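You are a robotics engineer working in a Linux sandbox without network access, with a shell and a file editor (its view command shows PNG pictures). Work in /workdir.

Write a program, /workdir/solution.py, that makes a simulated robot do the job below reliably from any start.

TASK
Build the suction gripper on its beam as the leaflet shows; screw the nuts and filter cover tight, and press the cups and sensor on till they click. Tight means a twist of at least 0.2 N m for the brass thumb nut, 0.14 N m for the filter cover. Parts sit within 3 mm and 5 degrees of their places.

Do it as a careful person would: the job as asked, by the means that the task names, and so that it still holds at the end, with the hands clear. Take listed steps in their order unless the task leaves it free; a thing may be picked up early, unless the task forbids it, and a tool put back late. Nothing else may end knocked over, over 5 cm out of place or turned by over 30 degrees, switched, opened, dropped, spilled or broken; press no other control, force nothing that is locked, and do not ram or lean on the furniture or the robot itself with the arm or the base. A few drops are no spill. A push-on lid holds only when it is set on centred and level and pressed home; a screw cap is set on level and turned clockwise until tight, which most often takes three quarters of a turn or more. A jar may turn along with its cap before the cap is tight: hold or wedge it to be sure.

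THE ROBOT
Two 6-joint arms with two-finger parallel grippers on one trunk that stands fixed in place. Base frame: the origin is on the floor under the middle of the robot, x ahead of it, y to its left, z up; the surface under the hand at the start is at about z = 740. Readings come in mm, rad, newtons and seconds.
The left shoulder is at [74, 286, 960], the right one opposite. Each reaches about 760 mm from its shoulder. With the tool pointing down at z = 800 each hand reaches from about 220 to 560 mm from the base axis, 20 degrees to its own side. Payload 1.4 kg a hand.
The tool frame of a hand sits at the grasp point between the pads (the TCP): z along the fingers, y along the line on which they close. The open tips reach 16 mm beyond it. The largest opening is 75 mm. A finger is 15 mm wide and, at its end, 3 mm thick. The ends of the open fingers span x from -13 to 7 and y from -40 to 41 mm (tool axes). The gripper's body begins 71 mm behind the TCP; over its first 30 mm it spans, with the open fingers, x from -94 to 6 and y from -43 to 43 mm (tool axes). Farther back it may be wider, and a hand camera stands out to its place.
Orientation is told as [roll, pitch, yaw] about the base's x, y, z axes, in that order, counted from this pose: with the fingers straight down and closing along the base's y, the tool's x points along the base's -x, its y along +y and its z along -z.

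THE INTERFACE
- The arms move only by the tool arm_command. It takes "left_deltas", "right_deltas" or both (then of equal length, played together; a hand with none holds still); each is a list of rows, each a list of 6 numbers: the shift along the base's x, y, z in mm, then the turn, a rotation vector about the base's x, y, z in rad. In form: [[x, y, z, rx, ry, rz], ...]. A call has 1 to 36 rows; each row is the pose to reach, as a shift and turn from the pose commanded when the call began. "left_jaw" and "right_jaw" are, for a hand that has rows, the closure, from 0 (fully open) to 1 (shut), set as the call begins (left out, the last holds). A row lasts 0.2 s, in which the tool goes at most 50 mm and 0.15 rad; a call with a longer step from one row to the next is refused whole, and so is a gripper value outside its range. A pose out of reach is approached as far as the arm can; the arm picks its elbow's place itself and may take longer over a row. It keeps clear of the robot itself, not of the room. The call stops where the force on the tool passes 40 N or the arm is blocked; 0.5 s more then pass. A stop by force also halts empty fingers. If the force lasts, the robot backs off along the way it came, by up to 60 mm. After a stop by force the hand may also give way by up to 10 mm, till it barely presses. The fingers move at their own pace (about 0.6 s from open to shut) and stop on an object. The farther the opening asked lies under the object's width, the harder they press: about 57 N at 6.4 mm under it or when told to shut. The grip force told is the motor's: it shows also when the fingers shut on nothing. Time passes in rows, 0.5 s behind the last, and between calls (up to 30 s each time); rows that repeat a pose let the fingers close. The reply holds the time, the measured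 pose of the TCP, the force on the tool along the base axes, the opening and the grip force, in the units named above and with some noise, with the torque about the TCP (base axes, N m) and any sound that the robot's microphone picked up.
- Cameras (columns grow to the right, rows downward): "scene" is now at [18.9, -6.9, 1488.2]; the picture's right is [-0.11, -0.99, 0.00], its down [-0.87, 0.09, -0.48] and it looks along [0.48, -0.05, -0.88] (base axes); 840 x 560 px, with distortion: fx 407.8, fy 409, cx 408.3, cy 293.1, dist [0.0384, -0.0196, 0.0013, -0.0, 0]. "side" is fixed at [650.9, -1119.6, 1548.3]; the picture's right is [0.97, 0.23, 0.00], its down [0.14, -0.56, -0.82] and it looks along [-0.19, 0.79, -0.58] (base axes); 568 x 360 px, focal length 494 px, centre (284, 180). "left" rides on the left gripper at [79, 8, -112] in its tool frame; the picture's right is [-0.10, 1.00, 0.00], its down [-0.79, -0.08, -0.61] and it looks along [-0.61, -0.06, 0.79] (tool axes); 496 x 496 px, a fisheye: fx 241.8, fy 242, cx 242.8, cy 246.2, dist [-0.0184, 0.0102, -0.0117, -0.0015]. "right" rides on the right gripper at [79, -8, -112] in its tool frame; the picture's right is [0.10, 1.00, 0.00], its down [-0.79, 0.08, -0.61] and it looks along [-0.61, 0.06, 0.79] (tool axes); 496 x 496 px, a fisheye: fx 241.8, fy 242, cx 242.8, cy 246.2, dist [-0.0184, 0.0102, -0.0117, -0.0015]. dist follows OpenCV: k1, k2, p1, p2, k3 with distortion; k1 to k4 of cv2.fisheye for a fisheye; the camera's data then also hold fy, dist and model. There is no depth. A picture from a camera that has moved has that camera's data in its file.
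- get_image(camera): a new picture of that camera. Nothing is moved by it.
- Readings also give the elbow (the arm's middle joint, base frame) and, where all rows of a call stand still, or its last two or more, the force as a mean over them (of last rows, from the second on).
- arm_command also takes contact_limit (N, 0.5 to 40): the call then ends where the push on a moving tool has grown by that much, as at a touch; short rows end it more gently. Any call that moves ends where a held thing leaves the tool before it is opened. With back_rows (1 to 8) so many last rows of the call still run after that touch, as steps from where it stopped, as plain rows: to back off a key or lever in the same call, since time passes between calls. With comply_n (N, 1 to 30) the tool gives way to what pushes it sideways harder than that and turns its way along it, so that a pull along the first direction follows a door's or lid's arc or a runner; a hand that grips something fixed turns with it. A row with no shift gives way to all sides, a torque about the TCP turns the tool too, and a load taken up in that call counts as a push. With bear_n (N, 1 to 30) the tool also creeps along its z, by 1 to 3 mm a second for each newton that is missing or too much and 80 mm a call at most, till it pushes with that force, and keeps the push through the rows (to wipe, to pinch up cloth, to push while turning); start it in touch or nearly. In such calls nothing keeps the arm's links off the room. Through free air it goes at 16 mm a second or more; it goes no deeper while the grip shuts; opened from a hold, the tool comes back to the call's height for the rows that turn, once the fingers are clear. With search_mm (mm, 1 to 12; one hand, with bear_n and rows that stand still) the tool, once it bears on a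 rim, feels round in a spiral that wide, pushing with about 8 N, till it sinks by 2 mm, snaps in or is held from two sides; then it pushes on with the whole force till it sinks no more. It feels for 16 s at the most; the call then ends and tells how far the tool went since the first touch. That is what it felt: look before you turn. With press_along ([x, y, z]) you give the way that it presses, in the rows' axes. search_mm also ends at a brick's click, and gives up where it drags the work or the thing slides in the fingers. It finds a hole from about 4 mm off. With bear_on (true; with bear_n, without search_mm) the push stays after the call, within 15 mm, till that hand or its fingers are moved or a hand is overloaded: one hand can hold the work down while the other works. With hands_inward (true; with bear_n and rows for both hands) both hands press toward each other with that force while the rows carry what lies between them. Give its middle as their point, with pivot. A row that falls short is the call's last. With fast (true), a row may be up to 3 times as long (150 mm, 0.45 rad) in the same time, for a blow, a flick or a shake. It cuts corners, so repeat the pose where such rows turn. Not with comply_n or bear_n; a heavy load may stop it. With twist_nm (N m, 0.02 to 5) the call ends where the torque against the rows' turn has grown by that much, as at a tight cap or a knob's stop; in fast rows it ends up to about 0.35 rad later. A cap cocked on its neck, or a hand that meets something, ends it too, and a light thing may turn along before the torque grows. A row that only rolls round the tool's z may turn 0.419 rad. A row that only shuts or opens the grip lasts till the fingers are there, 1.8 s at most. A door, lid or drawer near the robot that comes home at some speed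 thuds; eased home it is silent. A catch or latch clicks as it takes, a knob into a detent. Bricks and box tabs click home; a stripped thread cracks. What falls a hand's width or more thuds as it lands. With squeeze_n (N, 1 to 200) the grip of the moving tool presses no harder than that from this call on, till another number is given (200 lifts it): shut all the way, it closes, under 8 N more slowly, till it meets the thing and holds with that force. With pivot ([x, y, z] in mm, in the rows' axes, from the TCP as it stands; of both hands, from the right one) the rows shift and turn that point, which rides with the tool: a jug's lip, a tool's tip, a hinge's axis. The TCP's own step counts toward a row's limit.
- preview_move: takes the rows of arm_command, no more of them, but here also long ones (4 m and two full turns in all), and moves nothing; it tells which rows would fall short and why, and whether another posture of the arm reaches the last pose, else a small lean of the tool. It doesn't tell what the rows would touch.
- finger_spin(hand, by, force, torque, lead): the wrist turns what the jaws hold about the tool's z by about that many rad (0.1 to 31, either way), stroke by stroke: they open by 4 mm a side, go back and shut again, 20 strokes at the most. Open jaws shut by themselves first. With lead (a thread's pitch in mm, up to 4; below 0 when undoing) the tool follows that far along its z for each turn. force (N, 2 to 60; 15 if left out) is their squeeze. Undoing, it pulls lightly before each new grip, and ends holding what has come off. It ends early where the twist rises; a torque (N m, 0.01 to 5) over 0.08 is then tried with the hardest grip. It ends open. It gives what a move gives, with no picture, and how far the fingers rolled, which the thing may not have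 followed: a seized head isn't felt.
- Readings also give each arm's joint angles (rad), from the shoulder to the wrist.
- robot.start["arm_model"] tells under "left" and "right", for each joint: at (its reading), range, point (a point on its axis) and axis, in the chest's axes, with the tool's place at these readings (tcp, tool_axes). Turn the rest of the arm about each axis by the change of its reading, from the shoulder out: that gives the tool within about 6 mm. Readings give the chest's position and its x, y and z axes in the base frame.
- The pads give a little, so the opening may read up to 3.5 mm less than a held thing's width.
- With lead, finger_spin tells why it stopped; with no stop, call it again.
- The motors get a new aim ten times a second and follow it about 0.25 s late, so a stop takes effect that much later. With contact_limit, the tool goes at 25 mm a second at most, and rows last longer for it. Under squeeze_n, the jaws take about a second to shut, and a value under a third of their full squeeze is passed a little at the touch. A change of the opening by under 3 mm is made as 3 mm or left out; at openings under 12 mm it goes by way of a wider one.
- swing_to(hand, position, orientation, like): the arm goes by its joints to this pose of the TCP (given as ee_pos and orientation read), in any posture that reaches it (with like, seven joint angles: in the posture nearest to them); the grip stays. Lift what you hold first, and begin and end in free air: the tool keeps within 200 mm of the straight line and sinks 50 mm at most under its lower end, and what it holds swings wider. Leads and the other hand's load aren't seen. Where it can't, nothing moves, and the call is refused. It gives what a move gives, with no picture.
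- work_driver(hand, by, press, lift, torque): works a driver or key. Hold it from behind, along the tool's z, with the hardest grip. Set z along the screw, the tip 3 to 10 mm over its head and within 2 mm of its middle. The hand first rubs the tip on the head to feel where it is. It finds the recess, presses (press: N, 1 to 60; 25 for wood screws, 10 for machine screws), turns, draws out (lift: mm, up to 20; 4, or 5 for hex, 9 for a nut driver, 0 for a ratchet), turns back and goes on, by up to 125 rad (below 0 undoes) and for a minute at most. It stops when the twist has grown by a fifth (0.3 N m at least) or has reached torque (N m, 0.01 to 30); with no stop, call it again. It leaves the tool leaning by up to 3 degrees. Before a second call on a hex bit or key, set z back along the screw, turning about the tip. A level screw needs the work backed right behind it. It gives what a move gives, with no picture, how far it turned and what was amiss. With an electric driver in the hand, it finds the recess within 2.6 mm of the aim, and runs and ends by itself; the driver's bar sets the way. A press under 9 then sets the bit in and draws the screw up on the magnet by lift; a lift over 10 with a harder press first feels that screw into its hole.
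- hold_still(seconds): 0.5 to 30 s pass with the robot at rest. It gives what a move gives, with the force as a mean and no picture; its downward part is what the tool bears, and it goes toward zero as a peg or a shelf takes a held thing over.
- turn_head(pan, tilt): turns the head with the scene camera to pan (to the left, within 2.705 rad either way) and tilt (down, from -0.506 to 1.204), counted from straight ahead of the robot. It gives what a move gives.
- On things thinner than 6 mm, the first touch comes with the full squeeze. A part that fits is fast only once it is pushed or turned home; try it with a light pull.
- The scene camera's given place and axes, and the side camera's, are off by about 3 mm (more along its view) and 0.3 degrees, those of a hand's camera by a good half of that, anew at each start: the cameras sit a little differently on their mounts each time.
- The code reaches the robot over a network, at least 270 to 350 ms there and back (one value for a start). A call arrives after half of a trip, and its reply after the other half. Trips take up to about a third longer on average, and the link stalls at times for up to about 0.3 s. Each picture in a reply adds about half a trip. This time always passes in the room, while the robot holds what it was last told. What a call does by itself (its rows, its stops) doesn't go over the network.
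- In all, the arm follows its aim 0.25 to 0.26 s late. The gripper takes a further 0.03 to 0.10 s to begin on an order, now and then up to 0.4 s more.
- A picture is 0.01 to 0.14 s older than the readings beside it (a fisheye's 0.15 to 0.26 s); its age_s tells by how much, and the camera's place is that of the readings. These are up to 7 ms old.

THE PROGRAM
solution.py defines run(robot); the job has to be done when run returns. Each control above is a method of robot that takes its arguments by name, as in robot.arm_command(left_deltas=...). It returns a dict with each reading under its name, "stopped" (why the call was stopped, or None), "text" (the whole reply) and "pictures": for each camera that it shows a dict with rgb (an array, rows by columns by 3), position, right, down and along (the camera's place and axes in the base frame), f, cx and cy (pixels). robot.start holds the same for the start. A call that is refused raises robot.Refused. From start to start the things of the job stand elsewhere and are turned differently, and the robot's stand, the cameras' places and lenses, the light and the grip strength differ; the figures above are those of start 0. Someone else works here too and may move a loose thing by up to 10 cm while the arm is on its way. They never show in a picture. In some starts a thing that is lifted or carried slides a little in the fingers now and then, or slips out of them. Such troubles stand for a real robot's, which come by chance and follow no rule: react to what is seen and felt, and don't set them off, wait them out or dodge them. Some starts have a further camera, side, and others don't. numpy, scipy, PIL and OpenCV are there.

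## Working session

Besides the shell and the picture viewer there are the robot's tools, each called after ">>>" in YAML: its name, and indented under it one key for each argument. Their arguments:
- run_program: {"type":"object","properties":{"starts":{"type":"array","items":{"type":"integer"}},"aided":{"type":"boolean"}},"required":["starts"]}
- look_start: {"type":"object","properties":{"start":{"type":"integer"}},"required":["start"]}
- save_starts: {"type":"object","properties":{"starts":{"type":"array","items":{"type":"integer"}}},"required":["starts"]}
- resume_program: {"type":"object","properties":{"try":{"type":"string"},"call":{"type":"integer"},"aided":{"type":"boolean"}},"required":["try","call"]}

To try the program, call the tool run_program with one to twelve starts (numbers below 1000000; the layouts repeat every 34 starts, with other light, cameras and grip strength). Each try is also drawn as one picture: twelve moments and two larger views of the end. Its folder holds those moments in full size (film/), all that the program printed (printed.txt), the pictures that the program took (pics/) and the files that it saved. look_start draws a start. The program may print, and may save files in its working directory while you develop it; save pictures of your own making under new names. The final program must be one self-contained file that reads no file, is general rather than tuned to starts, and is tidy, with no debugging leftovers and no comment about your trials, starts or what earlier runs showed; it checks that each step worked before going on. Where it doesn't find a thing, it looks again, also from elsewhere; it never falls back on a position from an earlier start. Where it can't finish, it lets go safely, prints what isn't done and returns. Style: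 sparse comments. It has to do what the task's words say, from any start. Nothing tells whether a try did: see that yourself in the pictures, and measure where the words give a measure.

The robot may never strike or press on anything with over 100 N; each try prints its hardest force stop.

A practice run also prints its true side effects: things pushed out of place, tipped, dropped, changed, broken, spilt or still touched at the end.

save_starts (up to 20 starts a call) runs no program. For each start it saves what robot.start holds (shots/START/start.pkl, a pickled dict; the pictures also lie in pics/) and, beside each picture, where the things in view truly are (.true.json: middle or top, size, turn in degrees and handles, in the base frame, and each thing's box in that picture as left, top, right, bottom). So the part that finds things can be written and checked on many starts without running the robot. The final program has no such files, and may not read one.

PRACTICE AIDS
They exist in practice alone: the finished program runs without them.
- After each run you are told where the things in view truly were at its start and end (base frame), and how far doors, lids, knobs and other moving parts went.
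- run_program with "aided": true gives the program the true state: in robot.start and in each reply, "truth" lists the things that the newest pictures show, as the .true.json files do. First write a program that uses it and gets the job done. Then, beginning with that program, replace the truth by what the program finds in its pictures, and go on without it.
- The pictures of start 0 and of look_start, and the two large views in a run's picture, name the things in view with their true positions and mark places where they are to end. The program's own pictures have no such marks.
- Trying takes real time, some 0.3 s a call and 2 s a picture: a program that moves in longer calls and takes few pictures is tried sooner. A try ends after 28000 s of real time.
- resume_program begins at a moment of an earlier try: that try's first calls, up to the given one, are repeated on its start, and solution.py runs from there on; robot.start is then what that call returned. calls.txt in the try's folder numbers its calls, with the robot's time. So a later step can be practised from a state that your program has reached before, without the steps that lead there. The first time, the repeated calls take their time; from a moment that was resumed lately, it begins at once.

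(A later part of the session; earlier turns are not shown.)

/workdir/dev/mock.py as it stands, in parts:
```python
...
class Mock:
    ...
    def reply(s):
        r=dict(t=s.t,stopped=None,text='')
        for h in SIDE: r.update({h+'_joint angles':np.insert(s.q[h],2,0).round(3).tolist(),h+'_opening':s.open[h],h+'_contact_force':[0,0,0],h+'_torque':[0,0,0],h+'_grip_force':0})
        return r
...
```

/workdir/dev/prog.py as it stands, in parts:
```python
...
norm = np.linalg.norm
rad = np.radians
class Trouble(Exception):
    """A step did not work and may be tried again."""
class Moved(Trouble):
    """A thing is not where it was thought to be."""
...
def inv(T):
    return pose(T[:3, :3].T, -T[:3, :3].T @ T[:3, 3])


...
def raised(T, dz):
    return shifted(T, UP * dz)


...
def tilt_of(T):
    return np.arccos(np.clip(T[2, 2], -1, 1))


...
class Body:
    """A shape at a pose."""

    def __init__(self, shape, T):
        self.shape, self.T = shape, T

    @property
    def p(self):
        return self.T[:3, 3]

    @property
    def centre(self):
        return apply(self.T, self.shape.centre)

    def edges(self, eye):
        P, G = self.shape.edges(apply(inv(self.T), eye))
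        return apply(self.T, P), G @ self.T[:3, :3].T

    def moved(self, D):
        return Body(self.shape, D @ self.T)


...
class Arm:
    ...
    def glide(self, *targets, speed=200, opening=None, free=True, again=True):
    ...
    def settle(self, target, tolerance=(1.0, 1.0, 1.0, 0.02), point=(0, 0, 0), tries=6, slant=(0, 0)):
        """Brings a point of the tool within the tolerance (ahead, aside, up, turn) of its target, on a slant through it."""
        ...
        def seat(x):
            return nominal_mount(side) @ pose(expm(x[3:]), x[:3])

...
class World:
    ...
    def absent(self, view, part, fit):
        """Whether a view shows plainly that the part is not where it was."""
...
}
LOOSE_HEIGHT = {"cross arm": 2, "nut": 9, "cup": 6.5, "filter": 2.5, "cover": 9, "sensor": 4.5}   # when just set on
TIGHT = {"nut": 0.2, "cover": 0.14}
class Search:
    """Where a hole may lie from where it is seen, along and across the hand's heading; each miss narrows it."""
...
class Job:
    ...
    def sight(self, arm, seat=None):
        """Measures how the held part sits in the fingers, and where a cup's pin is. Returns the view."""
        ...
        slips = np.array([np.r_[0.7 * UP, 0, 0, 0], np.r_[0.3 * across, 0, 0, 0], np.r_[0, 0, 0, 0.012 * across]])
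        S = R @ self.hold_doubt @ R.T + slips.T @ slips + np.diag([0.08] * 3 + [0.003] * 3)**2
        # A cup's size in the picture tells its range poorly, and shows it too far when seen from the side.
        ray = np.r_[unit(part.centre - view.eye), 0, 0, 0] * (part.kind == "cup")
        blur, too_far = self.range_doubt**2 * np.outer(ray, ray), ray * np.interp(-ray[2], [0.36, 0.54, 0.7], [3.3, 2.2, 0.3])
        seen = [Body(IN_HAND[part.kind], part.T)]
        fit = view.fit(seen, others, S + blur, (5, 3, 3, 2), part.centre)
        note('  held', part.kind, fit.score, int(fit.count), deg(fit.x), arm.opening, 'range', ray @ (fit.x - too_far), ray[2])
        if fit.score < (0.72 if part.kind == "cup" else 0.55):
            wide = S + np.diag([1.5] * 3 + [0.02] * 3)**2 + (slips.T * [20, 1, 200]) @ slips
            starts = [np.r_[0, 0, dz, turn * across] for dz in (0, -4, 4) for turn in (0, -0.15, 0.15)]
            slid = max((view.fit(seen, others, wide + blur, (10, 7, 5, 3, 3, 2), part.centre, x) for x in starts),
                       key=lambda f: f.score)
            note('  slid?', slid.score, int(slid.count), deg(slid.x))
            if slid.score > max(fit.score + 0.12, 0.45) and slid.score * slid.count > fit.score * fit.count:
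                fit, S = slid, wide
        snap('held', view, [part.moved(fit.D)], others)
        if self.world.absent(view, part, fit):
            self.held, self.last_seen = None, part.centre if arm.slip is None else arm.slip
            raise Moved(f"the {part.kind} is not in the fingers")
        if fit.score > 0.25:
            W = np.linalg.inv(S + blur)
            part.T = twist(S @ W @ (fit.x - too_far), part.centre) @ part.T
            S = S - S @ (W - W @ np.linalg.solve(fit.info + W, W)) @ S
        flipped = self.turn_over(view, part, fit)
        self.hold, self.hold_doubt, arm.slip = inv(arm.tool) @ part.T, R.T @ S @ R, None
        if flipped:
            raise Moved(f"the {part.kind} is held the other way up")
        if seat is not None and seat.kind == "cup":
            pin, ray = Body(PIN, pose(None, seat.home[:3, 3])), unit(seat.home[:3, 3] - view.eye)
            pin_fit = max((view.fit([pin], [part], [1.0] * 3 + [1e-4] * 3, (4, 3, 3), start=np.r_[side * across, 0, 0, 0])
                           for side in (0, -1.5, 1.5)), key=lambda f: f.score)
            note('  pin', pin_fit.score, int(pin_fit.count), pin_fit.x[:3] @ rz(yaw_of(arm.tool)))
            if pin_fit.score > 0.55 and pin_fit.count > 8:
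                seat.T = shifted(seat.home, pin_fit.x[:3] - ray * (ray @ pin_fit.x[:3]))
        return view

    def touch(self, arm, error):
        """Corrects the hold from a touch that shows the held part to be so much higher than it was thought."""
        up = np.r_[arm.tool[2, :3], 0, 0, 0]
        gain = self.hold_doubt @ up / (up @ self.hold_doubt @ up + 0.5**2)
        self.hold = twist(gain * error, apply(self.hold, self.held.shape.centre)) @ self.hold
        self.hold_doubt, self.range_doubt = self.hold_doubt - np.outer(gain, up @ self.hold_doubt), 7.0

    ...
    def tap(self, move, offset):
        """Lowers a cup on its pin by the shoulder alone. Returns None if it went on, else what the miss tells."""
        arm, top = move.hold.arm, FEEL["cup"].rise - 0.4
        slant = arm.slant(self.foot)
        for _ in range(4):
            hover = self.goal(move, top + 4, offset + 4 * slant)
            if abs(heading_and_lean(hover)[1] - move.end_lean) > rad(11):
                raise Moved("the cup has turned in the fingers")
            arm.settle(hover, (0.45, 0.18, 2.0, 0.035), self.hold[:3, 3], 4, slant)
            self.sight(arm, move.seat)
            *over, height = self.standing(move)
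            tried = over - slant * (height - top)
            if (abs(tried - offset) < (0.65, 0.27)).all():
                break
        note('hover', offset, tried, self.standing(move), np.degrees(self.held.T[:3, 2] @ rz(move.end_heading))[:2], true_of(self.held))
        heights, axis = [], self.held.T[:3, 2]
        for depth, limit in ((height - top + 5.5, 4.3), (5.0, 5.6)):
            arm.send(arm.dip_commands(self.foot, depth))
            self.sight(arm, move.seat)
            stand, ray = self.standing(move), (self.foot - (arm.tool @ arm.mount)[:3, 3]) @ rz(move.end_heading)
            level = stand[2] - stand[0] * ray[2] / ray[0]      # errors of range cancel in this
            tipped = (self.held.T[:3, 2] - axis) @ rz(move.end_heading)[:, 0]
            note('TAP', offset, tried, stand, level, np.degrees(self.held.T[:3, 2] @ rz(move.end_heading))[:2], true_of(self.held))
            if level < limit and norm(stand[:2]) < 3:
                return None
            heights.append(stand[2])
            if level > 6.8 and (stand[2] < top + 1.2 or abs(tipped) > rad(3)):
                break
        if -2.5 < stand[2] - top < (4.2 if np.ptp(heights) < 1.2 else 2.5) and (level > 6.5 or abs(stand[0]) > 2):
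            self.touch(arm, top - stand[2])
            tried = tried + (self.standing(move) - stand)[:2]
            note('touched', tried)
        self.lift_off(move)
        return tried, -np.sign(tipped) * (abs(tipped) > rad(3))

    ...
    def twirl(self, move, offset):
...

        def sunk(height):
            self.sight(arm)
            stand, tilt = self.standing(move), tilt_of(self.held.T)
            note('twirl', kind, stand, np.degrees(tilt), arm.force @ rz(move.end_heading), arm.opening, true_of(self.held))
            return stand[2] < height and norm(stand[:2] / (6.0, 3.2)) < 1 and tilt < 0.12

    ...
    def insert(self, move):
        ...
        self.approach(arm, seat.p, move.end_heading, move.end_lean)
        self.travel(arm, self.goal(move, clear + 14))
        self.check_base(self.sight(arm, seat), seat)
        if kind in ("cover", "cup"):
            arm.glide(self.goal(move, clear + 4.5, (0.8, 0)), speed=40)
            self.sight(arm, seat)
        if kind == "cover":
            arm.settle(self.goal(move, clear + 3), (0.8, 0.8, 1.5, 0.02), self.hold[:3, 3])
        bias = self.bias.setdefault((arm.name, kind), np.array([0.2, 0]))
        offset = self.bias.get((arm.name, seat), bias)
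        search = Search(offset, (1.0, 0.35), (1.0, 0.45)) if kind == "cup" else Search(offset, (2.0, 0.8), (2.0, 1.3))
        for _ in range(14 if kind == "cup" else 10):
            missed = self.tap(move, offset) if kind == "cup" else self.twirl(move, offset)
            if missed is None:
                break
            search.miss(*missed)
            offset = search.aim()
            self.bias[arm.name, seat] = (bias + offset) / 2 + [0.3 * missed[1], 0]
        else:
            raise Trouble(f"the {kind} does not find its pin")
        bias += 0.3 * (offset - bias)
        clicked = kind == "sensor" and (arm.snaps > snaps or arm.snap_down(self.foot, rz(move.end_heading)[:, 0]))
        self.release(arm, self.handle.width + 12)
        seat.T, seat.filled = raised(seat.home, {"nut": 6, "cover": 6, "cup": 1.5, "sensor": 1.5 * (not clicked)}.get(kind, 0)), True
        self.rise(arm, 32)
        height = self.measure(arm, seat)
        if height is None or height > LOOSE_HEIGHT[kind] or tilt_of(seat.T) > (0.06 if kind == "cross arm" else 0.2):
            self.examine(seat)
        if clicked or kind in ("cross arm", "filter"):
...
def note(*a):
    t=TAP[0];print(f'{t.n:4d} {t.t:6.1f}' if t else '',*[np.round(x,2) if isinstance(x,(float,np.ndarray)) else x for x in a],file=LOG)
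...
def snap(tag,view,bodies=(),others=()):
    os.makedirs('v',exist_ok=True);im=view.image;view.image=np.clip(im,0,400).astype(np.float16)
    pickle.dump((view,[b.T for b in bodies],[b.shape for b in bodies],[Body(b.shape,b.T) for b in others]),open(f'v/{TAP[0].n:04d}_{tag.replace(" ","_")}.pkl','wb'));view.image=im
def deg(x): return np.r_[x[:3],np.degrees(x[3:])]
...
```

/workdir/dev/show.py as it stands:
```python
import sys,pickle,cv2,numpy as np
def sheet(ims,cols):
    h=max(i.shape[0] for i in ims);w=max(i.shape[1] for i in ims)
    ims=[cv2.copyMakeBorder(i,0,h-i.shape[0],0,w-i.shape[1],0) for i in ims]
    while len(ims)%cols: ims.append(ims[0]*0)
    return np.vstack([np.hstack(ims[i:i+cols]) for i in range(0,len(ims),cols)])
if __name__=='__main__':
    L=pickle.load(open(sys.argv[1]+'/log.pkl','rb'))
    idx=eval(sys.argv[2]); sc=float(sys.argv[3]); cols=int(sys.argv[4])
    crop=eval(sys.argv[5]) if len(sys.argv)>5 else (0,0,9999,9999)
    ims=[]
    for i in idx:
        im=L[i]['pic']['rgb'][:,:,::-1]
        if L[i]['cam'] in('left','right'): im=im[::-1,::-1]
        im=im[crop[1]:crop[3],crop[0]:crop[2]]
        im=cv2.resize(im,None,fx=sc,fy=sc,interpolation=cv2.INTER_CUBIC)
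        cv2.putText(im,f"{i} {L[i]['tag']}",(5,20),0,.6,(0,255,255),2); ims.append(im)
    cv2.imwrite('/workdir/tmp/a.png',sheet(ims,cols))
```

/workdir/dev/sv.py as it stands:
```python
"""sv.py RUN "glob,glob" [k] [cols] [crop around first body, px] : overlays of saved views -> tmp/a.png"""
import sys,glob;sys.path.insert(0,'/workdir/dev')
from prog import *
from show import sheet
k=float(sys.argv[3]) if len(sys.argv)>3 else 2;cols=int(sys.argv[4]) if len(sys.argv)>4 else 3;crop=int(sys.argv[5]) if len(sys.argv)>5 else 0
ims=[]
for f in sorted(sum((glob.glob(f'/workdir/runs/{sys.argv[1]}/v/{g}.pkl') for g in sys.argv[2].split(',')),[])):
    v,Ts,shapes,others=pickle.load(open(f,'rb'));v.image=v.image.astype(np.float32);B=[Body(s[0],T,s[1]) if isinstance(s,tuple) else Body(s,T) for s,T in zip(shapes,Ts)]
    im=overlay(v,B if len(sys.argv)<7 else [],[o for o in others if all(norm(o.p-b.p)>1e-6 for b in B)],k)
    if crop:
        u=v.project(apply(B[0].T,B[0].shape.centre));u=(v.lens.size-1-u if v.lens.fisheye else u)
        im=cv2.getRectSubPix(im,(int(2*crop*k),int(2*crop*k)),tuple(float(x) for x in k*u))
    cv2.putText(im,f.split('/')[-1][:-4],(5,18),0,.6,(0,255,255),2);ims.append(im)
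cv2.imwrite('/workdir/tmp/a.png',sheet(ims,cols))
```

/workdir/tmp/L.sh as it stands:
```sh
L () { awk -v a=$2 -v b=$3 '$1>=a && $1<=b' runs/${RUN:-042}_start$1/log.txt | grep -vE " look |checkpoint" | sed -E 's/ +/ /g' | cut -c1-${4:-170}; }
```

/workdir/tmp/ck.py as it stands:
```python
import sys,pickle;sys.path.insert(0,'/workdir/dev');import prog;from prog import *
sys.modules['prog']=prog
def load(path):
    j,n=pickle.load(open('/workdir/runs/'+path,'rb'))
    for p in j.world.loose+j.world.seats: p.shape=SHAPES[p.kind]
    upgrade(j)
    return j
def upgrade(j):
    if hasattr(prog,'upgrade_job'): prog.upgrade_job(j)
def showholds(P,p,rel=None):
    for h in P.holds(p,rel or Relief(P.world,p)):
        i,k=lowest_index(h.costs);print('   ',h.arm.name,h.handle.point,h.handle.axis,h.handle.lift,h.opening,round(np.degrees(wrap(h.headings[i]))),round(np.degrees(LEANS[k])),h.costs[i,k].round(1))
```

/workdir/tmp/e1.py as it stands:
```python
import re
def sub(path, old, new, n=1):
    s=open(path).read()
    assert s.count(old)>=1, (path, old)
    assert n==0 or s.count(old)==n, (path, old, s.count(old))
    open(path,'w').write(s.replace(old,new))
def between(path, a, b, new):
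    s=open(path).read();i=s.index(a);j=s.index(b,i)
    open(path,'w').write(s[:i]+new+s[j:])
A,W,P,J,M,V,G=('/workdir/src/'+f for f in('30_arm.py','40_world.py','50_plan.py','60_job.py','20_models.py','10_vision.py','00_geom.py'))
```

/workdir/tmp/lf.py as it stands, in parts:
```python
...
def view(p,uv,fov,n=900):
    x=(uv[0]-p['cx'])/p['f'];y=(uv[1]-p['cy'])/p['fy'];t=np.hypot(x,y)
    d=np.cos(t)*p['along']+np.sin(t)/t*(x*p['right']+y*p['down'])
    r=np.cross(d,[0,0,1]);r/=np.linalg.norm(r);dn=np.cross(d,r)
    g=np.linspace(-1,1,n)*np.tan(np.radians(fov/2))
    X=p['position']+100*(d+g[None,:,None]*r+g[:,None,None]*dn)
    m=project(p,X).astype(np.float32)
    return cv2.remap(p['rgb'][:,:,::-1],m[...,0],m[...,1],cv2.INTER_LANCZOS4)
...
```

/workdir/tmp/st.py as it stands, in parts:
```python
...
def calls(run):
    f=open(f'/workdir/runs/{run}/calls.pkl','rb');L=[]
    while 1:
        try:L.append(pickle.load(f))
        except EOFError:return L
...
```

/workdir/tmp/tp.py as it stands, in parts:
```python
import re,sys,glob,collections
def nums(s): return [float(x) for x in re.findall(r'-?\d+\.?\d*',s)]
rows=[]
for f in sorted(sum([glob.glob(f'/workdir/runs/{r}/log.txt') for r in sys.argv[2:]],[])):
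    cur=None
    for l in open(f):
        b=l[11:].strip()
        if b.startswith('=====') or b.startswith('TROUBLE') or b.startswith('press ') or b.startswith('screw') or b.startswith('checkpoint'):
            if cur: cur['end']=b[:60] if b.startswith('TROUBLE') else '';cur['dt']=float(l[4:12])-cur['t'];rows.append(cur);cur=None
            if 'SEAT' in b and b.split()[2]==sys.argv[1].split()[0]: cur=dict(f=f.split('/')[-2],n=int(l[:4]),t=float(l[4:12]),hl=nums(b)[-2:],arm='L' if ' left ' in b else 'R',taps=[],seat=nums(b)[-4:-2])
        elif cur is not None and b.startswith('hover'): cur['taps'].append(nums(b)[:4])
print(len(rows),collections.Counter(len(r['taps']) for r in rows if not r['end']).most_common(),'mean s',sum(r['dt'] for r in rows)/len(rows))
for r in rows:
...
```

View /workdir/tmp/a.png

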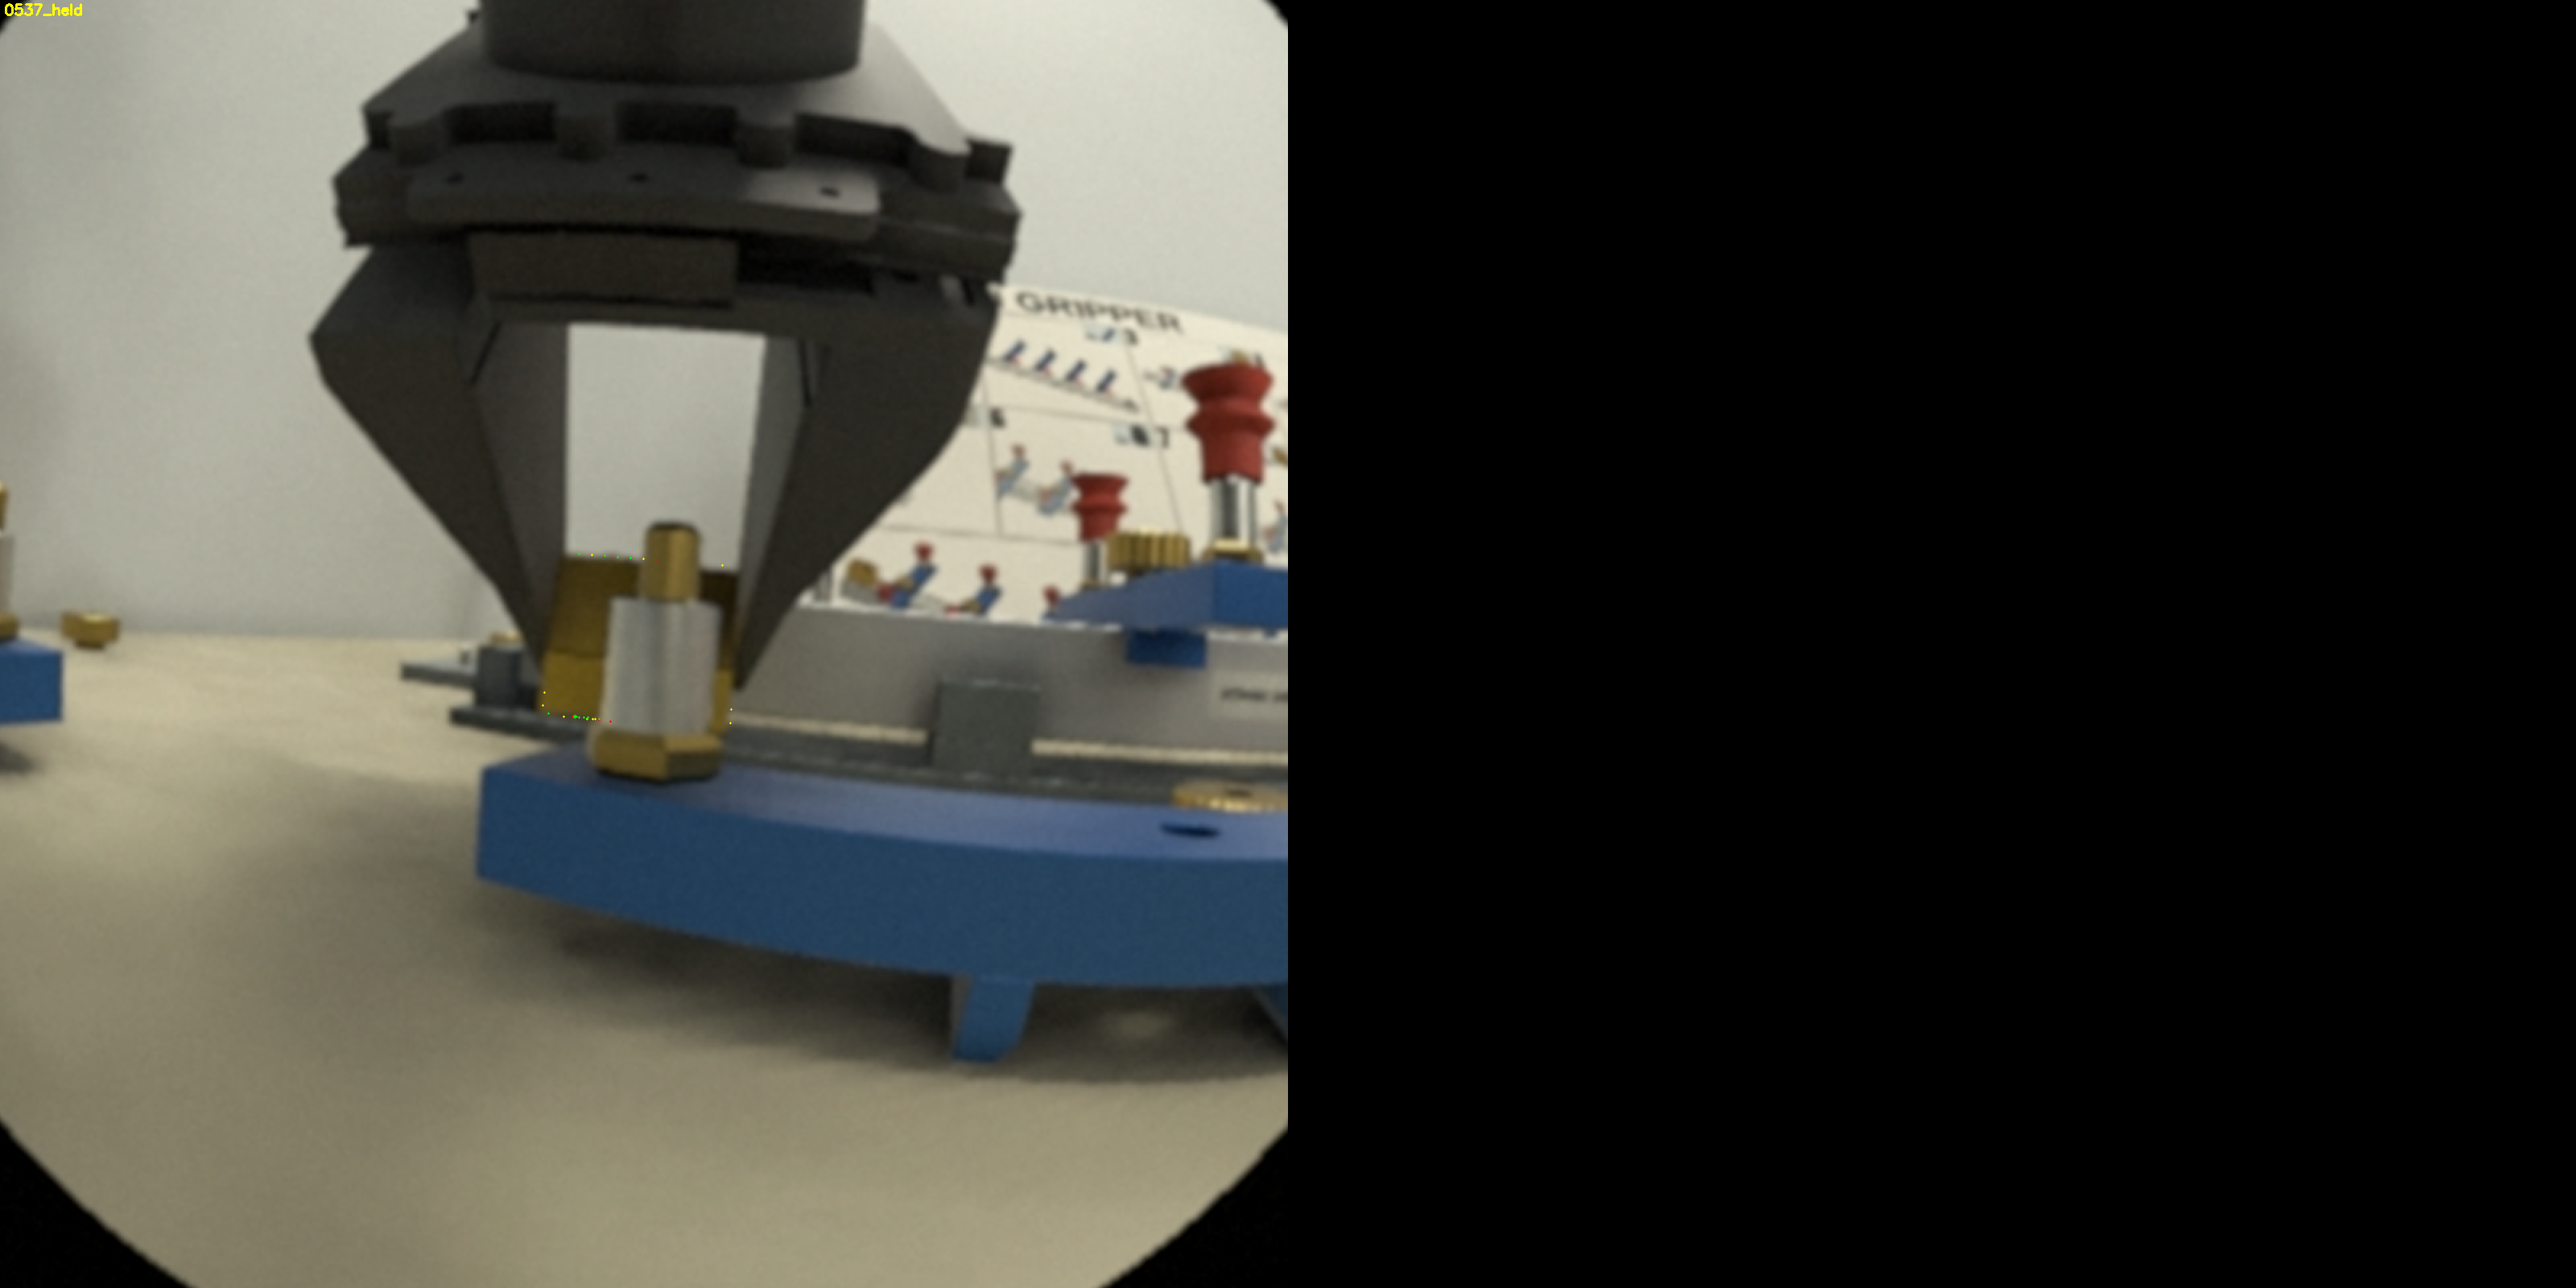

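```bash
cd /workdir; cat > tmp/gf.py <<'E'
import pickle,sys,numpy as np,glob,re
held=[];empty=[]
for run in sorted(glob.glob('runs/046_start*'))+['runs/045_start3','runs/045_start15','runs/043_start29']:
    log=open(run+'/log.txt').read().splitlines()
    hs={int(l.split()[0]) for l in log if ' held cup 0.8' in l or ' held cup 0.9' in l}
    lost={int(l.split()[0]) for l in log if 'cup is not in the fingers' in l}
    arm={}
    for l in log:
        p=l.split()
        if len(p)>3 and p[2]=='look': arm[int(p[0])]=p[3]
    f=open(run+'/calls.pkl','rb');n=0;last=None
    while True:
        try: name,kw,r=pickle.load(f)
        except EOFError: break
        if name!='get_image': last=r
        if n in hs and n in arm: held.append((last[arm[n]+'_grip_force'],last[arm[n]+'_opening']))
        if n in lost: print(run,n,last[arm[n]+'_grip_force'],last[arm[n]+'_opening'])
        for h in('left','right'):
            if h+'_opening' in r and r[h+'_opening']>74: empty.append(r[h+'_grip_force'])
        n+=1
held=np.array(held);print(len(held),np.percentile(held[:,0],[0,1,5,25,50,75,100]),np.percentile(empty,[0,50,90,99,100]))
E
python3 tmp/gf.py
```

```text
runs/045_start3 272 0.1 21.6
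runs/045_start15 255 0.1 21.6
runs/043_start29 967 0.0 20.0
runs/043_start29 992 0.2 20.7
181 [ 0.1   0.26  0.5   1.1   1.5   3.4  58.9 ] [0.  0.1 0.1 0.2 0.3]
```

```bash
cd /workdir; grep -h -B4 "not in the fingers" runs/04[3-6]_*/log.txt | grep " held " | sed 's/\[.*\]//' | cut -c1-100; python3 tmp/tp.py sensor "04[3-6]_*" | cut -c1-200 | head -40
```

```text
 967 2188.7   held cup 0.1 80  20.0 range -2.13 -0.47
 992 2236.4   held cup 0.01 69  20.7 range -3.02 -0.41
 445 1033.6   held nut 0.11 68  0.0 range 0.0 -0.0
  71  160.6   held nut 0.04 62  0.0 range 0.0 -0.0
 136  305.4   held cross arm 0.1 93  0.0 range 0.0 -0.0
  76  169.3   held nut 0.05 64  0.0 range 0.0 -0.0
 255  598.5   held cup 0.0 91  21.6 range -1.29 -0.62
  56  140.3   held cross arm 0.09 110  0.0 range 0.0 -0.0
 272  665.7   held cup 0.0 91  21.6 range -1.27 -0.62
  57  148.7   held cross arm 0.16 94  0.0 range 0.0 -0.0
 349  808.7   held filter 0.35 64  14.7 range 0.0 -0.0
 112  246.3   held nut 0.09 56  0.0 range 0.0 -0.0
  49  120.2   held cross arm 0.1 114  0.0 range 0.0 -0.0
 537 1164.2   held sensor 0.39 27  33.4 range 0.0 -0.0
2 [] mean s 88.84999999999991
046_start10 430 L [445.0, 177.0] [0.0, 20.0] 10 [-2.5, -1.25] TROUBLE Trouble('the sensor does not find its pin')
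046_start17 416 L [501.0, 181.0] [-0.0, 20.0] 0  TROUBLE Moved('the sensor is not where it was')
```

```bash
cd /workdir; export RUN=046; . tmp/L.sh; L 12 343 362 170; for r in runs/046_start*; do echo $r; grep -h "twirl sensor\|sensor.*SEAT" $r/log.txt | sed 's/ \+/ /g; s/\[\]//; s/=====.*left\|=====.*right/==/' | cut -c1-90 | awk '{$2="";print}' | cut -c1-75; done 2>/dev/null | grep -v start10 | head -70;  python3 dev/sv.py 046_start12 "0349*held*" 2 2 200 >/dev/null
```

```text
 347 805.5 hover [0.2 0. ] [ 2.46 -0.05 15.46] [0.66 0.1 ] [([448.0, -168.0, 820.0], 5, -122.0, [808.0, 832.0])]
 348 808.7 read [ 1.6 -1.24 13.7 ]
 349 808.7 held filter 0.35 64 [ 0.07 0.03 -0.06 0.03 0.02 0. ] 14.7 range 0.0 -0.0
 349 808.7 slid? 0.37 60 [ 0.15 0.04 -0.1 0.06 0.06 0. ]
 349 808.7 absent? filter [ 444.58 -167.14 820.71] 0.35 64.55 0.47
 349 808.7 TROUBLE Moved('the filter is not in the fingers')
 352 816.0 ! heard=thud
 357 829.4 blob ['cover', 'filter'] 0 [ 510.27 -115.76] 0.89 0.13 ('filter', array([ 512.5, -120.1, 751.1]), 0)
 357 829.4 blob ['cover', 'filter'] 0 [ 539.79 -106.54] 0.82 0.14 ('cover', array([ 536.1, -107.8, 757.7]), 0)
 357 829.4 blob ['cover', 'filter'] 0 [ 487.88 -111.25] 0.52 0.49 ('filter', array([ 495.7, -113.4, 747.7]), 90)
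 357 829.4 ===== 16.9 filter at [ 496. -113.] tilt 90 right h((0, 0, 11), 2, 0) o38 pick(40,15) -> [365. 57.5] (30,15)
 360 843.1 refit filter 0.75 61 [ 0.24 0.13 -0. 0.06 0.05 -0.1 ] [ 495.67 -113.39 747.73]
 360 843.1 absent? cover [ 503.12 -204.9 757.72] 0.0 144.93 0.0
 360 843.1 TROUBLE Moved('a part nearby has been moved')
runs/046_start1
492  == h((0, 0, 20), 1, 0) o50 pick(-45,25) -> SEAT [594. 230.] (-0,25)
515  twirl sensor [0.28 0.16 4.54] 0.28 [ 6.9 -1.07 -0.5 ] 33.3
518  twirl sensor [ 1.01 -0.05 0.61] 0.31 [ 3.18 -0.88 3.47] 33.3
430  == h((0, 0, 20), 1, 0) o50 pick(0,20) -> SEAT [445. 177.] (0,20)
453  twirl sensor [-1.39 1.15 9.11] 0.4 [ 4. -1.21 2.3 ] 33.2
464  twirl sensor [-1.07 -0.25 9.29] 0.24 [ 4.4 -1.31 0.7 ] 33.2
472  twirl sensor [ 1.97 -0.67 8.89] 0.02 [ 3.5 -1.41 0.2 ] 33.2
478  twirl sensor [-1.87 -0.28 8.81] 0.19 [ 4. -0.71 2. ] 33.2
487  twirl sensor [0.57 0.88 8.14] 0.18 [ 3.5 -1.31 0.5 ] 33.2
495  twirl sensor [-3.41 0.96 8.4 ] 0.34 [ 2.6 -1.61 0.7 ] 33.2
510  twirl sensor [ 0.55 -2.21 8.44] 0.09 [ 3.9 -1.91 0.6 ] 33.2
519  twirl sensor [ 4.18 -0.47 8.82] 0.14 [ 3.6 -0.91 0.6 ] 33.2
526  twirl sensor [-0.38 2.09 8.13] 0.17 [ 3. -1.61 1.6 ] 33.2
534  twirl sensor [-3. -1.95 8.61] 0.31 [ 2.9 -1.11 0.4 ] 33.2
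548  == h((0, 0, 20), 0, 0) o34 pick(-47,20) -> SEAT [445. 177.] (-90,20)
569  twirl sensor [-3.95 -2.77 8.41] 0.45 [ 0.69 -3.7 2.8 ] 17.2
576  twirl sensor [-3.79 -0.31 8.73] 0.5 [ 0.39 -3.7 2.2 ] 17.2
583  twirl sensor [-1.13 -1.59 9.05] 0.34 [-0.81 -3.2 3. ] 17.2
593  twirl sensor [-4.57 -3.36 8.89] 0.66 [-0.61 -3.1 3.3 ] 17.2
599  twirl sensor [-4.83 -0.81 8.78] 0.48 [-0.11 -3.1 2.3 ] 17.2
609  twirl sensor [-0.13 -0.5 3.82] 0.36 [ 0.89 -3. 0.1 ] 17.2
612  twirl sensor [ 0.6 -0.34 0.56] 0.53 [2.41 3.52 5.02] 17.2
runs/046_start12
534  == h((0, 0, 20), 1, 0) o50 pick(-89,20) -> SEAT [441. 228.] (0,20)
558  twirl sensor [-0.36 0.4 5.2 ] 0.31 [ 4.5 -1.41 -0.8 ] 33.2
561  twirl sensor [0.32 0.35 1.03] 0.13 [-2.62 1.57 7.16] 33.2
runs/046_start14
runs/046_start17
416  == h((0, 0, 20), 1, 0) o50 pick(1,20) -> SEAT [501. 181.] (-0,20)
428  == h((0, 0, 20), 1, 0) o50 pick(5,35) -> SEAT [501. 181.] (-0,35)
457  twirl sensor [-0.5 0.95 5.31] 0.48 [ 5.01 -1.77 -0.2 ] 33.2
460  twirl sensor [-0.42 0.38 1.73] 1.07 [ 3.26 -1.76 3.79] 33.2
runs/046_start22
367  == h((0, 0, 20), 1, 0) o50 pick(-104,20) -> SEAT [491. 229.] (0,20)
386  twirl sensor [-0.97 0.32 7.11] 0.17 [ 3.9 -0. 0.7] 33.2
393  twirl sensor [-2.55 0.53 7.24] 0.18 [3.7 0.6 1.4] 33.2
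408  twirl sensor [1.77 0.1 3.62] 0.22 [ 5.9 -1.4 -0.3] 33.2
411  twirl sensor [1.9 0.16 0.54] 0.48 [ 0.37 -0.02 1.23] 33.2
runs/046_start25
425  == h((0, 0, 20), 1, 0) o50 pick(-14,20) -> SEAT [536. 189.] (0,20)
445  twirl sensor [1.07 0.56 0.9 ] 0.15 [ 6.99 -1.23 -0.2 ] 33.2
448  twirl sensor [1.37 0.75 0.18] 0.22 [-1.32 1.56 1.83] 33.2
runs/046_start26
runs/046_start27
416  == h((0, 0, 20), 1, 0) o50 pick(-15,20) -> SEAT [491. 178.] (-0,20)
433  twirl sensor [0.18 0.42 4.49] 0.05 [ 5.5 -1.39 -0.2 ] 33.2
436  twirl sensor [ 0.93 -0.37 0.08] 0.17 [-3.35 1.08 6.9 ] 33.2
runs/046_start3
410  == h((0, 0, 20), 1, 0) o50 pick(-30,20) -> SEAT [499. 233.] (-0,20)
431  twirl sensor [-1.69 -0.6 8.45] 0.56 [ 4.7 -1.39 1.5 ] 33.2
440  twirl sensor [1.52 0.33 4.05] 0.31 [ 5.1 -0.59 0.1 ] 33.2
443  twirl sensor [ 2.16 -0.17 -0.04] 0.43 [-3.27 0.39 6.71] 33.2
runs/046_start5
509  == h((0, 0, 20), 1, 0) o50 pick(-55,20) -> SEAT [498. 226.] (-0,20)
531  twirl sensor [1.39 0.09 4.32] 0.37 [ 5.91 -1.28 -0.7 ] 33.1
534  twirl sensor [1.72 0.39 0.32] 0.36 [ 4.92 -0.71 3.13] 33.1
runs/046_start9
```

View /workdir/tmp/a.png

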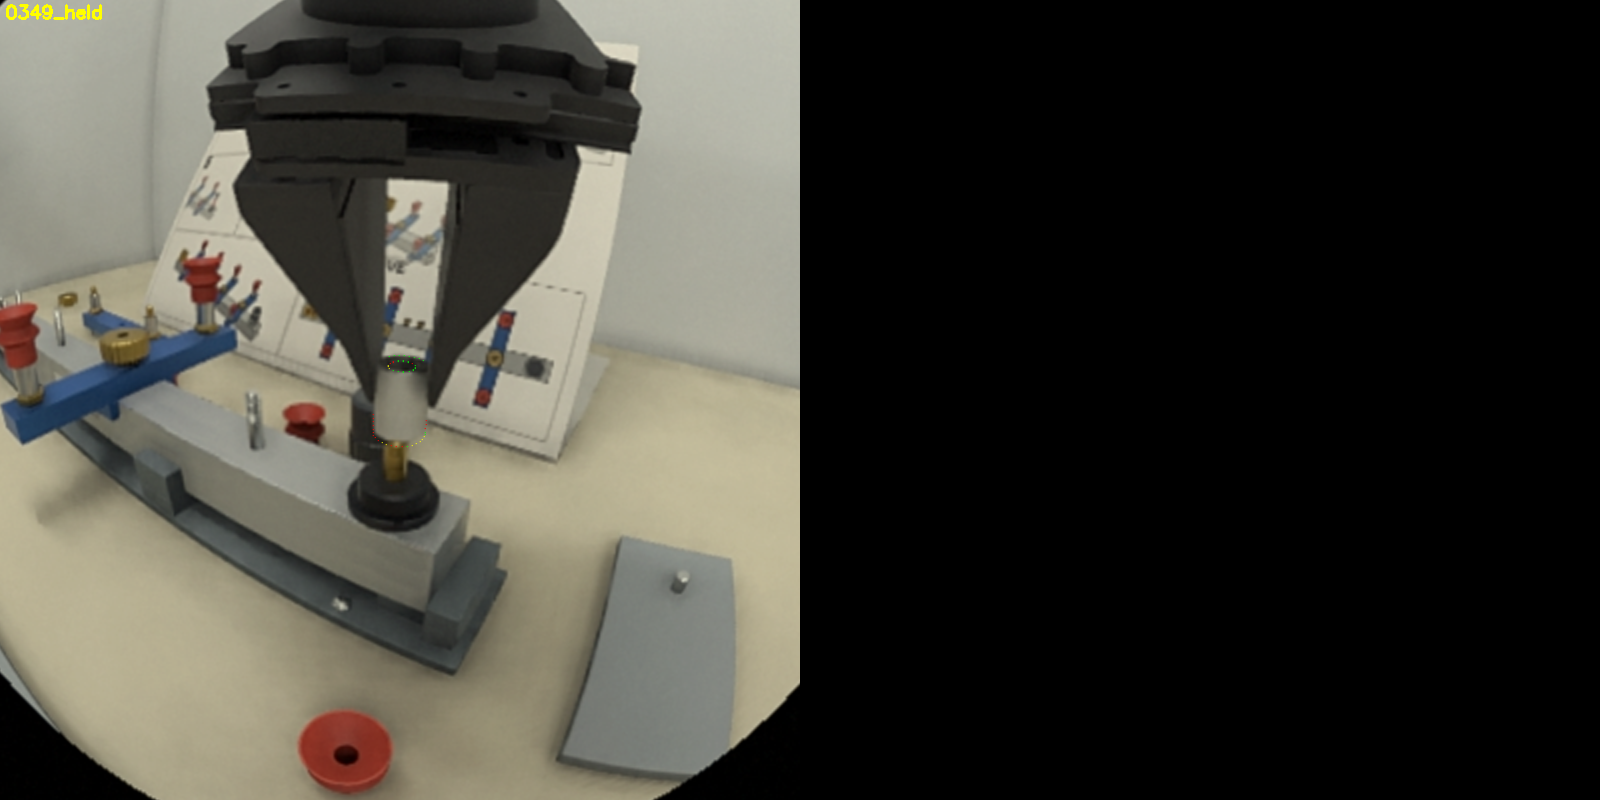

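```bash
cd /workdir/tmp; cat > e30.py <<'E'
from e1 import *
sub(A,'''    @property
    def offset(self):
''','''    @property
    def holding(self):
        return self.opening > 4 and self.reply[self.name + "_grip_force"] > 0.35

    @property
    def offset(self):
''')
between(J,'''        if fit.score < (0.72 if part.kind == "cup" else 0.55):
''','''        if fit.score > 0.25:
            W = np.linalg.inv(S + blur)''','''        if not arm.holding and (arm.opening < 4 or self.world.absent(view, part, fit)):
            self.held, self.last_seen = None, part.centre if arm.slip is None else arm.slip
            raise Moved(f"the {part.kind} is not in the fingers")
        for turns, needed in zip(((0, -0.15, 0.15), (-0.8, -0.45, 0.45, 0.8)), (0.72, 0.6) if part.kind == "cup" else (0.55, 0.3)):
            if fit.score < needed:
                wide = S + np.diag([1.5] * 3 + [0.02] * 3)**2 + (slips.T * [20, 1, (95 * turns[-1])**2]) @ slips
                starts = [np.r_[0, 0, dz, turn * across] for dz in (0, -4, 4) for turn in turns]
                slid = max((view.fit(seen, others, wide + blur, (10, 7, 5, 3, 3, 2), part.centre, x) for x in starts),
                           key=lambda f: f.score)
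                note('  slid?', slid.score, int(slid.count), deg(slid.x))
                if slid.score > max(fit.score + 0.12, 0.43 + 0.15 * turns[-1]) and slid.score * slid.count > fit.score * fit.count:
                    fit, S = slid, wide
        snap('held', view, [part.moved(fit.D)], others)
        part.score = fit.score
''')
sub(J,'''        if seat is not None and seat.kind == "cup":
''','''        if seat is not None and fit.score < 0.15 and fit.count > 40:
            raise Moved(f"the {part.kind} has shifted in the fingers")
        if seat is not None and seat.kind == "cup":
''')
sub(J,'''                raise Moved("the cup has turned in the fingers")
            arm.settle(hover''','''                raise Moved("the cup has turned in the fingers")
            if tilt_of(self.held.T) > rad(3.5):
                arm.glide(raised(hover, 2), speed=40)
            arm.settle(hover''')
sub(J,'''            if level < limit and norm(stand[:2]) < 3:
                return None
''','''            if level < limit and (tilt_of(self.held.T) > rad(10) or self.held.score < 0.55):
                raise Moved("the cup has slid off its pin")
            if level < limit and norm(stand[:2]) < 3:
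                return None
''')
sub(J,'''        if -2.5 < stand[2] - top < (4.2 if np.ptp(heights) < 1.2 else 2.5) and (level > 6.5 or abs(stand[0]) > 2):
            self.touch(arm, top - stand[2])
''','''        side, error = -np.sign(tipped) * (abs(tipped) > rad(3)), top + 3 * abs(tipped) - stand[2]
        if -(4.2 if np.ptp(heights) < 1.2 else 2.5) < error < 2.5 and (level > 6.5 or abs(stand[0]) > 2) and side * error >= 0:
            self.touch(arm, error)
''')
sub(J,'''        return tried, -np.sign(tipped) * (abs(tipped) > rad(3))''','''        return tried, side''')
sub(J,'''        def sunk(height):
            self.sight(arm)''','''        def sunk(height):
            self.sight(arm, move.seat)''')
sub(J,'''np.array([0.2, 0]))
        offset = self.bias.get((arm.name, seat), bias)
        search = Search(offset, (1.0, 0.35), (1.0, 0.45)) if kind == "cup" else Search(offset, (2.0, 0.8), (2.0, 1.3))
''','''np.array([1.0 if kind == "sensor" else 0.2, 0]))
        offset = self.bias.get((arm.name, seat), bias)
        search = Search(offset, *CAPTURE.get(kind, ((2.0, 0.8), (2.0, 1.3))))
''')
sub(J,'''        else:
            raise Trouble(f"the {kind} does not find its pin")''','''        else:
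            del self.bias[arm.name, seat]
            raise Trouble(f"the {kind} does not find its pin")''')
sub(J,'''LOOSE_HEIGHT = {''','''# How far a hole may be from where it is seen, and how far off it still takes its pin: along and across the heading.
CAPTURE = {"cup": ((1.0, 0.35), (1.0, 0.45)), "sensor": ((1.3, 0.5), (1.3, 0.7))}
LOOSE_HEIGHT = {''')
E
python3 e30.py; cd ..; python3 build.py; python3 dev/lint.py dev/prog.py | tail -20; sed -n 258,300p src/60_job.py; cat tmp/p4.py | head -70
```

```text
unused globals ['guarded', 'my_start', 'overlay']
unused methods []
stored, never read []
unknown attrs ['MARGINS', 'OFFSETS', 'STEP', '__dict__']
long lines 13 lines 2692
    def sight(self, arm, seat=None):
        """Measures how the held part sits in the fingers, and where a cup's pin is. Returns the view."""
        view, part = self.look(arm), self.held
        others, R, across = self.world.around(part), np.kron(np.eye(2), arm.tool[:3, :3]), arm.tool[:3, 1]
        slips = np.array([np.r_[0.7 * UP, 0, 0, 0], np.r_[0.3 * across, 0, 0, 0], np.r_[0, 0, 0, 0.012 * across]])
        S = R @ self.hold_doubt @ R.T + slips.T @ slips + np.diag([0.08] * 3 + [0.003] * 3)**2
        # A cup's size in the picture tells its range poorly, and shows it too far when seen from the side.
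        ray = np.r_[unit(part.centre - view.eye), 0, 0, 0] * (part.kind == "cup")
        blur, too_far = self.range_doubt**2 * np.outer(ray, ray), ray * np.interp(-ray[2], [0.36, 0.54, 0.7], [3.3, 2.2, 0.3])
        seen = [Body(IN_HAND[part.kind], part.T)]
        fit = view.fit(seen, others, S + blur, (5, 3, 3, 2), part.centre)
        note('  held', part.kind, fit.score, int(fit.count), deg(fit.x), arm.opening, 'range', ray @ (fit.x - too_far), ray[2])
        if not arm.holding and (arm.opening < 4 or self.world.absent(view, part, fit)):
            self.held, self.last_seen = None, part.centre if arm.slip is None else arm.slip
            raise Moved(f"the {part.kind} is not in the fingers")
        for turns, needed in zip(((0, -0.15, 0.15), (-0.8, -0.45, 0.45, 0.8)), (0.72, 0.6) if part.kind == "cup" else (0.55, 0.3)):
            if fit.score < needed:
                wide = S + np.diag([1.5] * 3 + [0.02] * 3)**2 + (slips.T * [20, 1, (95 * turns[-1])**2]) @ slips
                starts = [np.r_[0, 0, dz, turn * across] for dz in (0, -4, 4) for turn in turns]
                slid = max((view.fit(seen, others, wide + blur, (10, 7, 5, 3, 3, 2), part.centre, x) for x in starts),
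                           key=lambda f: f.score)
                note('  slid?', slid.score, int(slid.count), deg(slid.x))
                if slid.score > max(fit.score + 0.12, 0.43 + 0.15 * turns[-1]) and slid.score * slid.count > fit.score * fit.count:
                    fit, S = slid, wide
        snap('held', view, [part.moved(fit.D)], others)
        part.score = fit.score
        if fit.score > 0.25:
            W = np.linalg.inv(S + blur)
            part.T = twist(S @ W @ (fit.x - too_far), part.centre) @ part.T
            S = S - S @ (W - W @ np.linalg.solve(fit.info + W, W)) @ S
        flipped = self.turn_over(view, part, fit)
        self.hold, self.hold_doubt, arm.slip = inv(arm.tool) @ part.T, R.T @ S @ R, None
        if flipped:
            raise Moved(f"the {part.kind} is held the other way up")
        if seat is not None and fit.score < 0.15 and fit.count > 40:
            raise Moved(f"the {part.kind} has shifted in the fingers")
        if seat is not None and seat.kind == "cup":
            pin, ray = Body(PIN, pose(None, seat.home[:3, 3])), unit(seat.home[:3, 3] - view.eye)
            pin_fit = max((view.fit([pin], [part], [1.0] * 3 + [1e-4] * 3, (4, 3, 3), start=np.r_[side * across, 0, 0, 0])
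                           for side in (0, -1.5, 1.5)), key=lambda f: f.score)
            note('  pin', pin_fit.score, int(pin_fit.count), pin_fit.x[:3] @ rz(yaw_of(arm.tool)))
            if pin_fit.score > 0.55 and pin_fit.count > 8:
                seat.T = shifted(seat.home, pin_fit.x[:3] - ray * (ray @ pin_fit.x[:3]))
from ck import *
import glob
def simulate(w,arms,show):
    n=0;t0=time.time()
    for kind in NEEDED:
        while any(not s.filled for s in w.seats if s.kind==kind):
            t=time.time();P=Planner(w,arms);m=P.next_move(kind);n+=1
            if m.part is None or n>60: print('STUCK',kind,[p.centre.round() for p in w.loose if p.kind==kind]);return
            extra='';line=describe(m)
            if m.seat:
                m.seat.filled=True;w.loose.remove(m.part)
                try:
                    if kind in('nut','cover'): a,l,h0,h1=Planner(w,arms).sweep(m.seat,HANDLES[kind][0].width+13);extra=f'sweep {a.name} {np.degrees([l,h0,h1]).round()}'
                    if kind in('cup','sensor'): a,h,l=Planner(w,arms).stance(m.seat.p+UP*22,m.seat);extra=f'press {a.name} {np.degrees([h,l]).round()}'
                except Trouble as e: extra='TROUBLE '+str(e)
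            else:
                D=grasp_pose(np.r_[m.spot,750],m.end_heading,m.end_lean)@inv(grasp_pose(m.hold.point,m.heading,m.lean));T=D@m.part.T
                R=T[:3,:3]
                if R[2,2]>.9: R=rz(yaw_of(T))
                else: ax=np.cross(R[:,2],UP);R=expm(-unit(ax)*np.arcsin(R[2,2]))@R
                new=w.resting(m.part.kind,R,apply(T,m.part.shape.centre)[:2]);w.loose[w.loose.index(m.part)]=new
            if m.cost>show or 'TROUBLE' in extra or m.hold.handle.reach!=GRIP: print(line,extra,f'{time.time()-t:.1f}s')
    print('moves',n,'time',round(time.time()-t0))
if __name__=='__main__':
  for run in sys.argv[2:]:
    f=min(glob.glob(f'/workdir/runs/{run}/ck/*.pkl'),key=lambda f:int(f.split('/')[-1][:-4]))
    j=load(f[len('/workdir/runs/'):]);w=j.world;print('=====',run,w.beam.p[:2].round(),{k:w.missing(k) for k in NEEDED if w.missing(k)})
    simulate(w,j.arms,float(sys.argv[1]))
```

```bash
cd /workdir/tmp; cat > e31.py <<'E'
from e1 import *
s='''        if not arm.holding and (arm.opening < 4 or self.world.absent(view, part, fit)):
            self.held, self.last_seen = None, part.centre if arm.slip is None else arm.slip
            raise Moved(f"the {part.kind} is not in the fingers")
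'''
sub(J,s,'')
sub(J,'''        part.score = fit.score
        if fit.score > 0.25:
            W =''',s+'''        part.score = fit.score
        if fit.score > 0.25:
            W =''')
E
python3 e31.py; cd ..; python3 build.py; cat runs/04[3-6]*/log.txt | awk '/ held cup/{s=$5} / slid\?/{if($4>s+0.12)s=$4} / TAP /{print s, $0}' | sed 's/\[\([^]]*\)\]/X/g' | awk '$8<5.6{print $1}' | sort -n | head -12 | tr '\n' ' '; echo; cd tmp; sed -i 's/w=j.world;print/w=j.world;w.seats=seats_on(w.beam);print/' p4.py; python3 p4.py 9 046_start26 046_start14 2>&1 | cut -c1-190
```

```text
0.16 0.34 0.35 0.47 0.5 0.52 0.52 0.53 0.53 0.56 0.57 0.57 
===== 046_start26 [546. -25.] {}
 11.0 sensor    at [ 614. -206.] tilt 90 right h((0, 0, 20), 1, 0) o50 pick(23,25) -> [ 357.5 -375. ] (-15,25)  3.6s
STUCK filter [array([ 848., -112.,  748.])]
===== 046_start14 [548. -21.] {}
 15.1 sensor    at [ 622. -126.] tilt 90 right h((0, 0, 15), 2, 0) o46 pick(33,30) -> [ 367.5 -342.5] (45,30)  2.8s
moves 22 time 19
```

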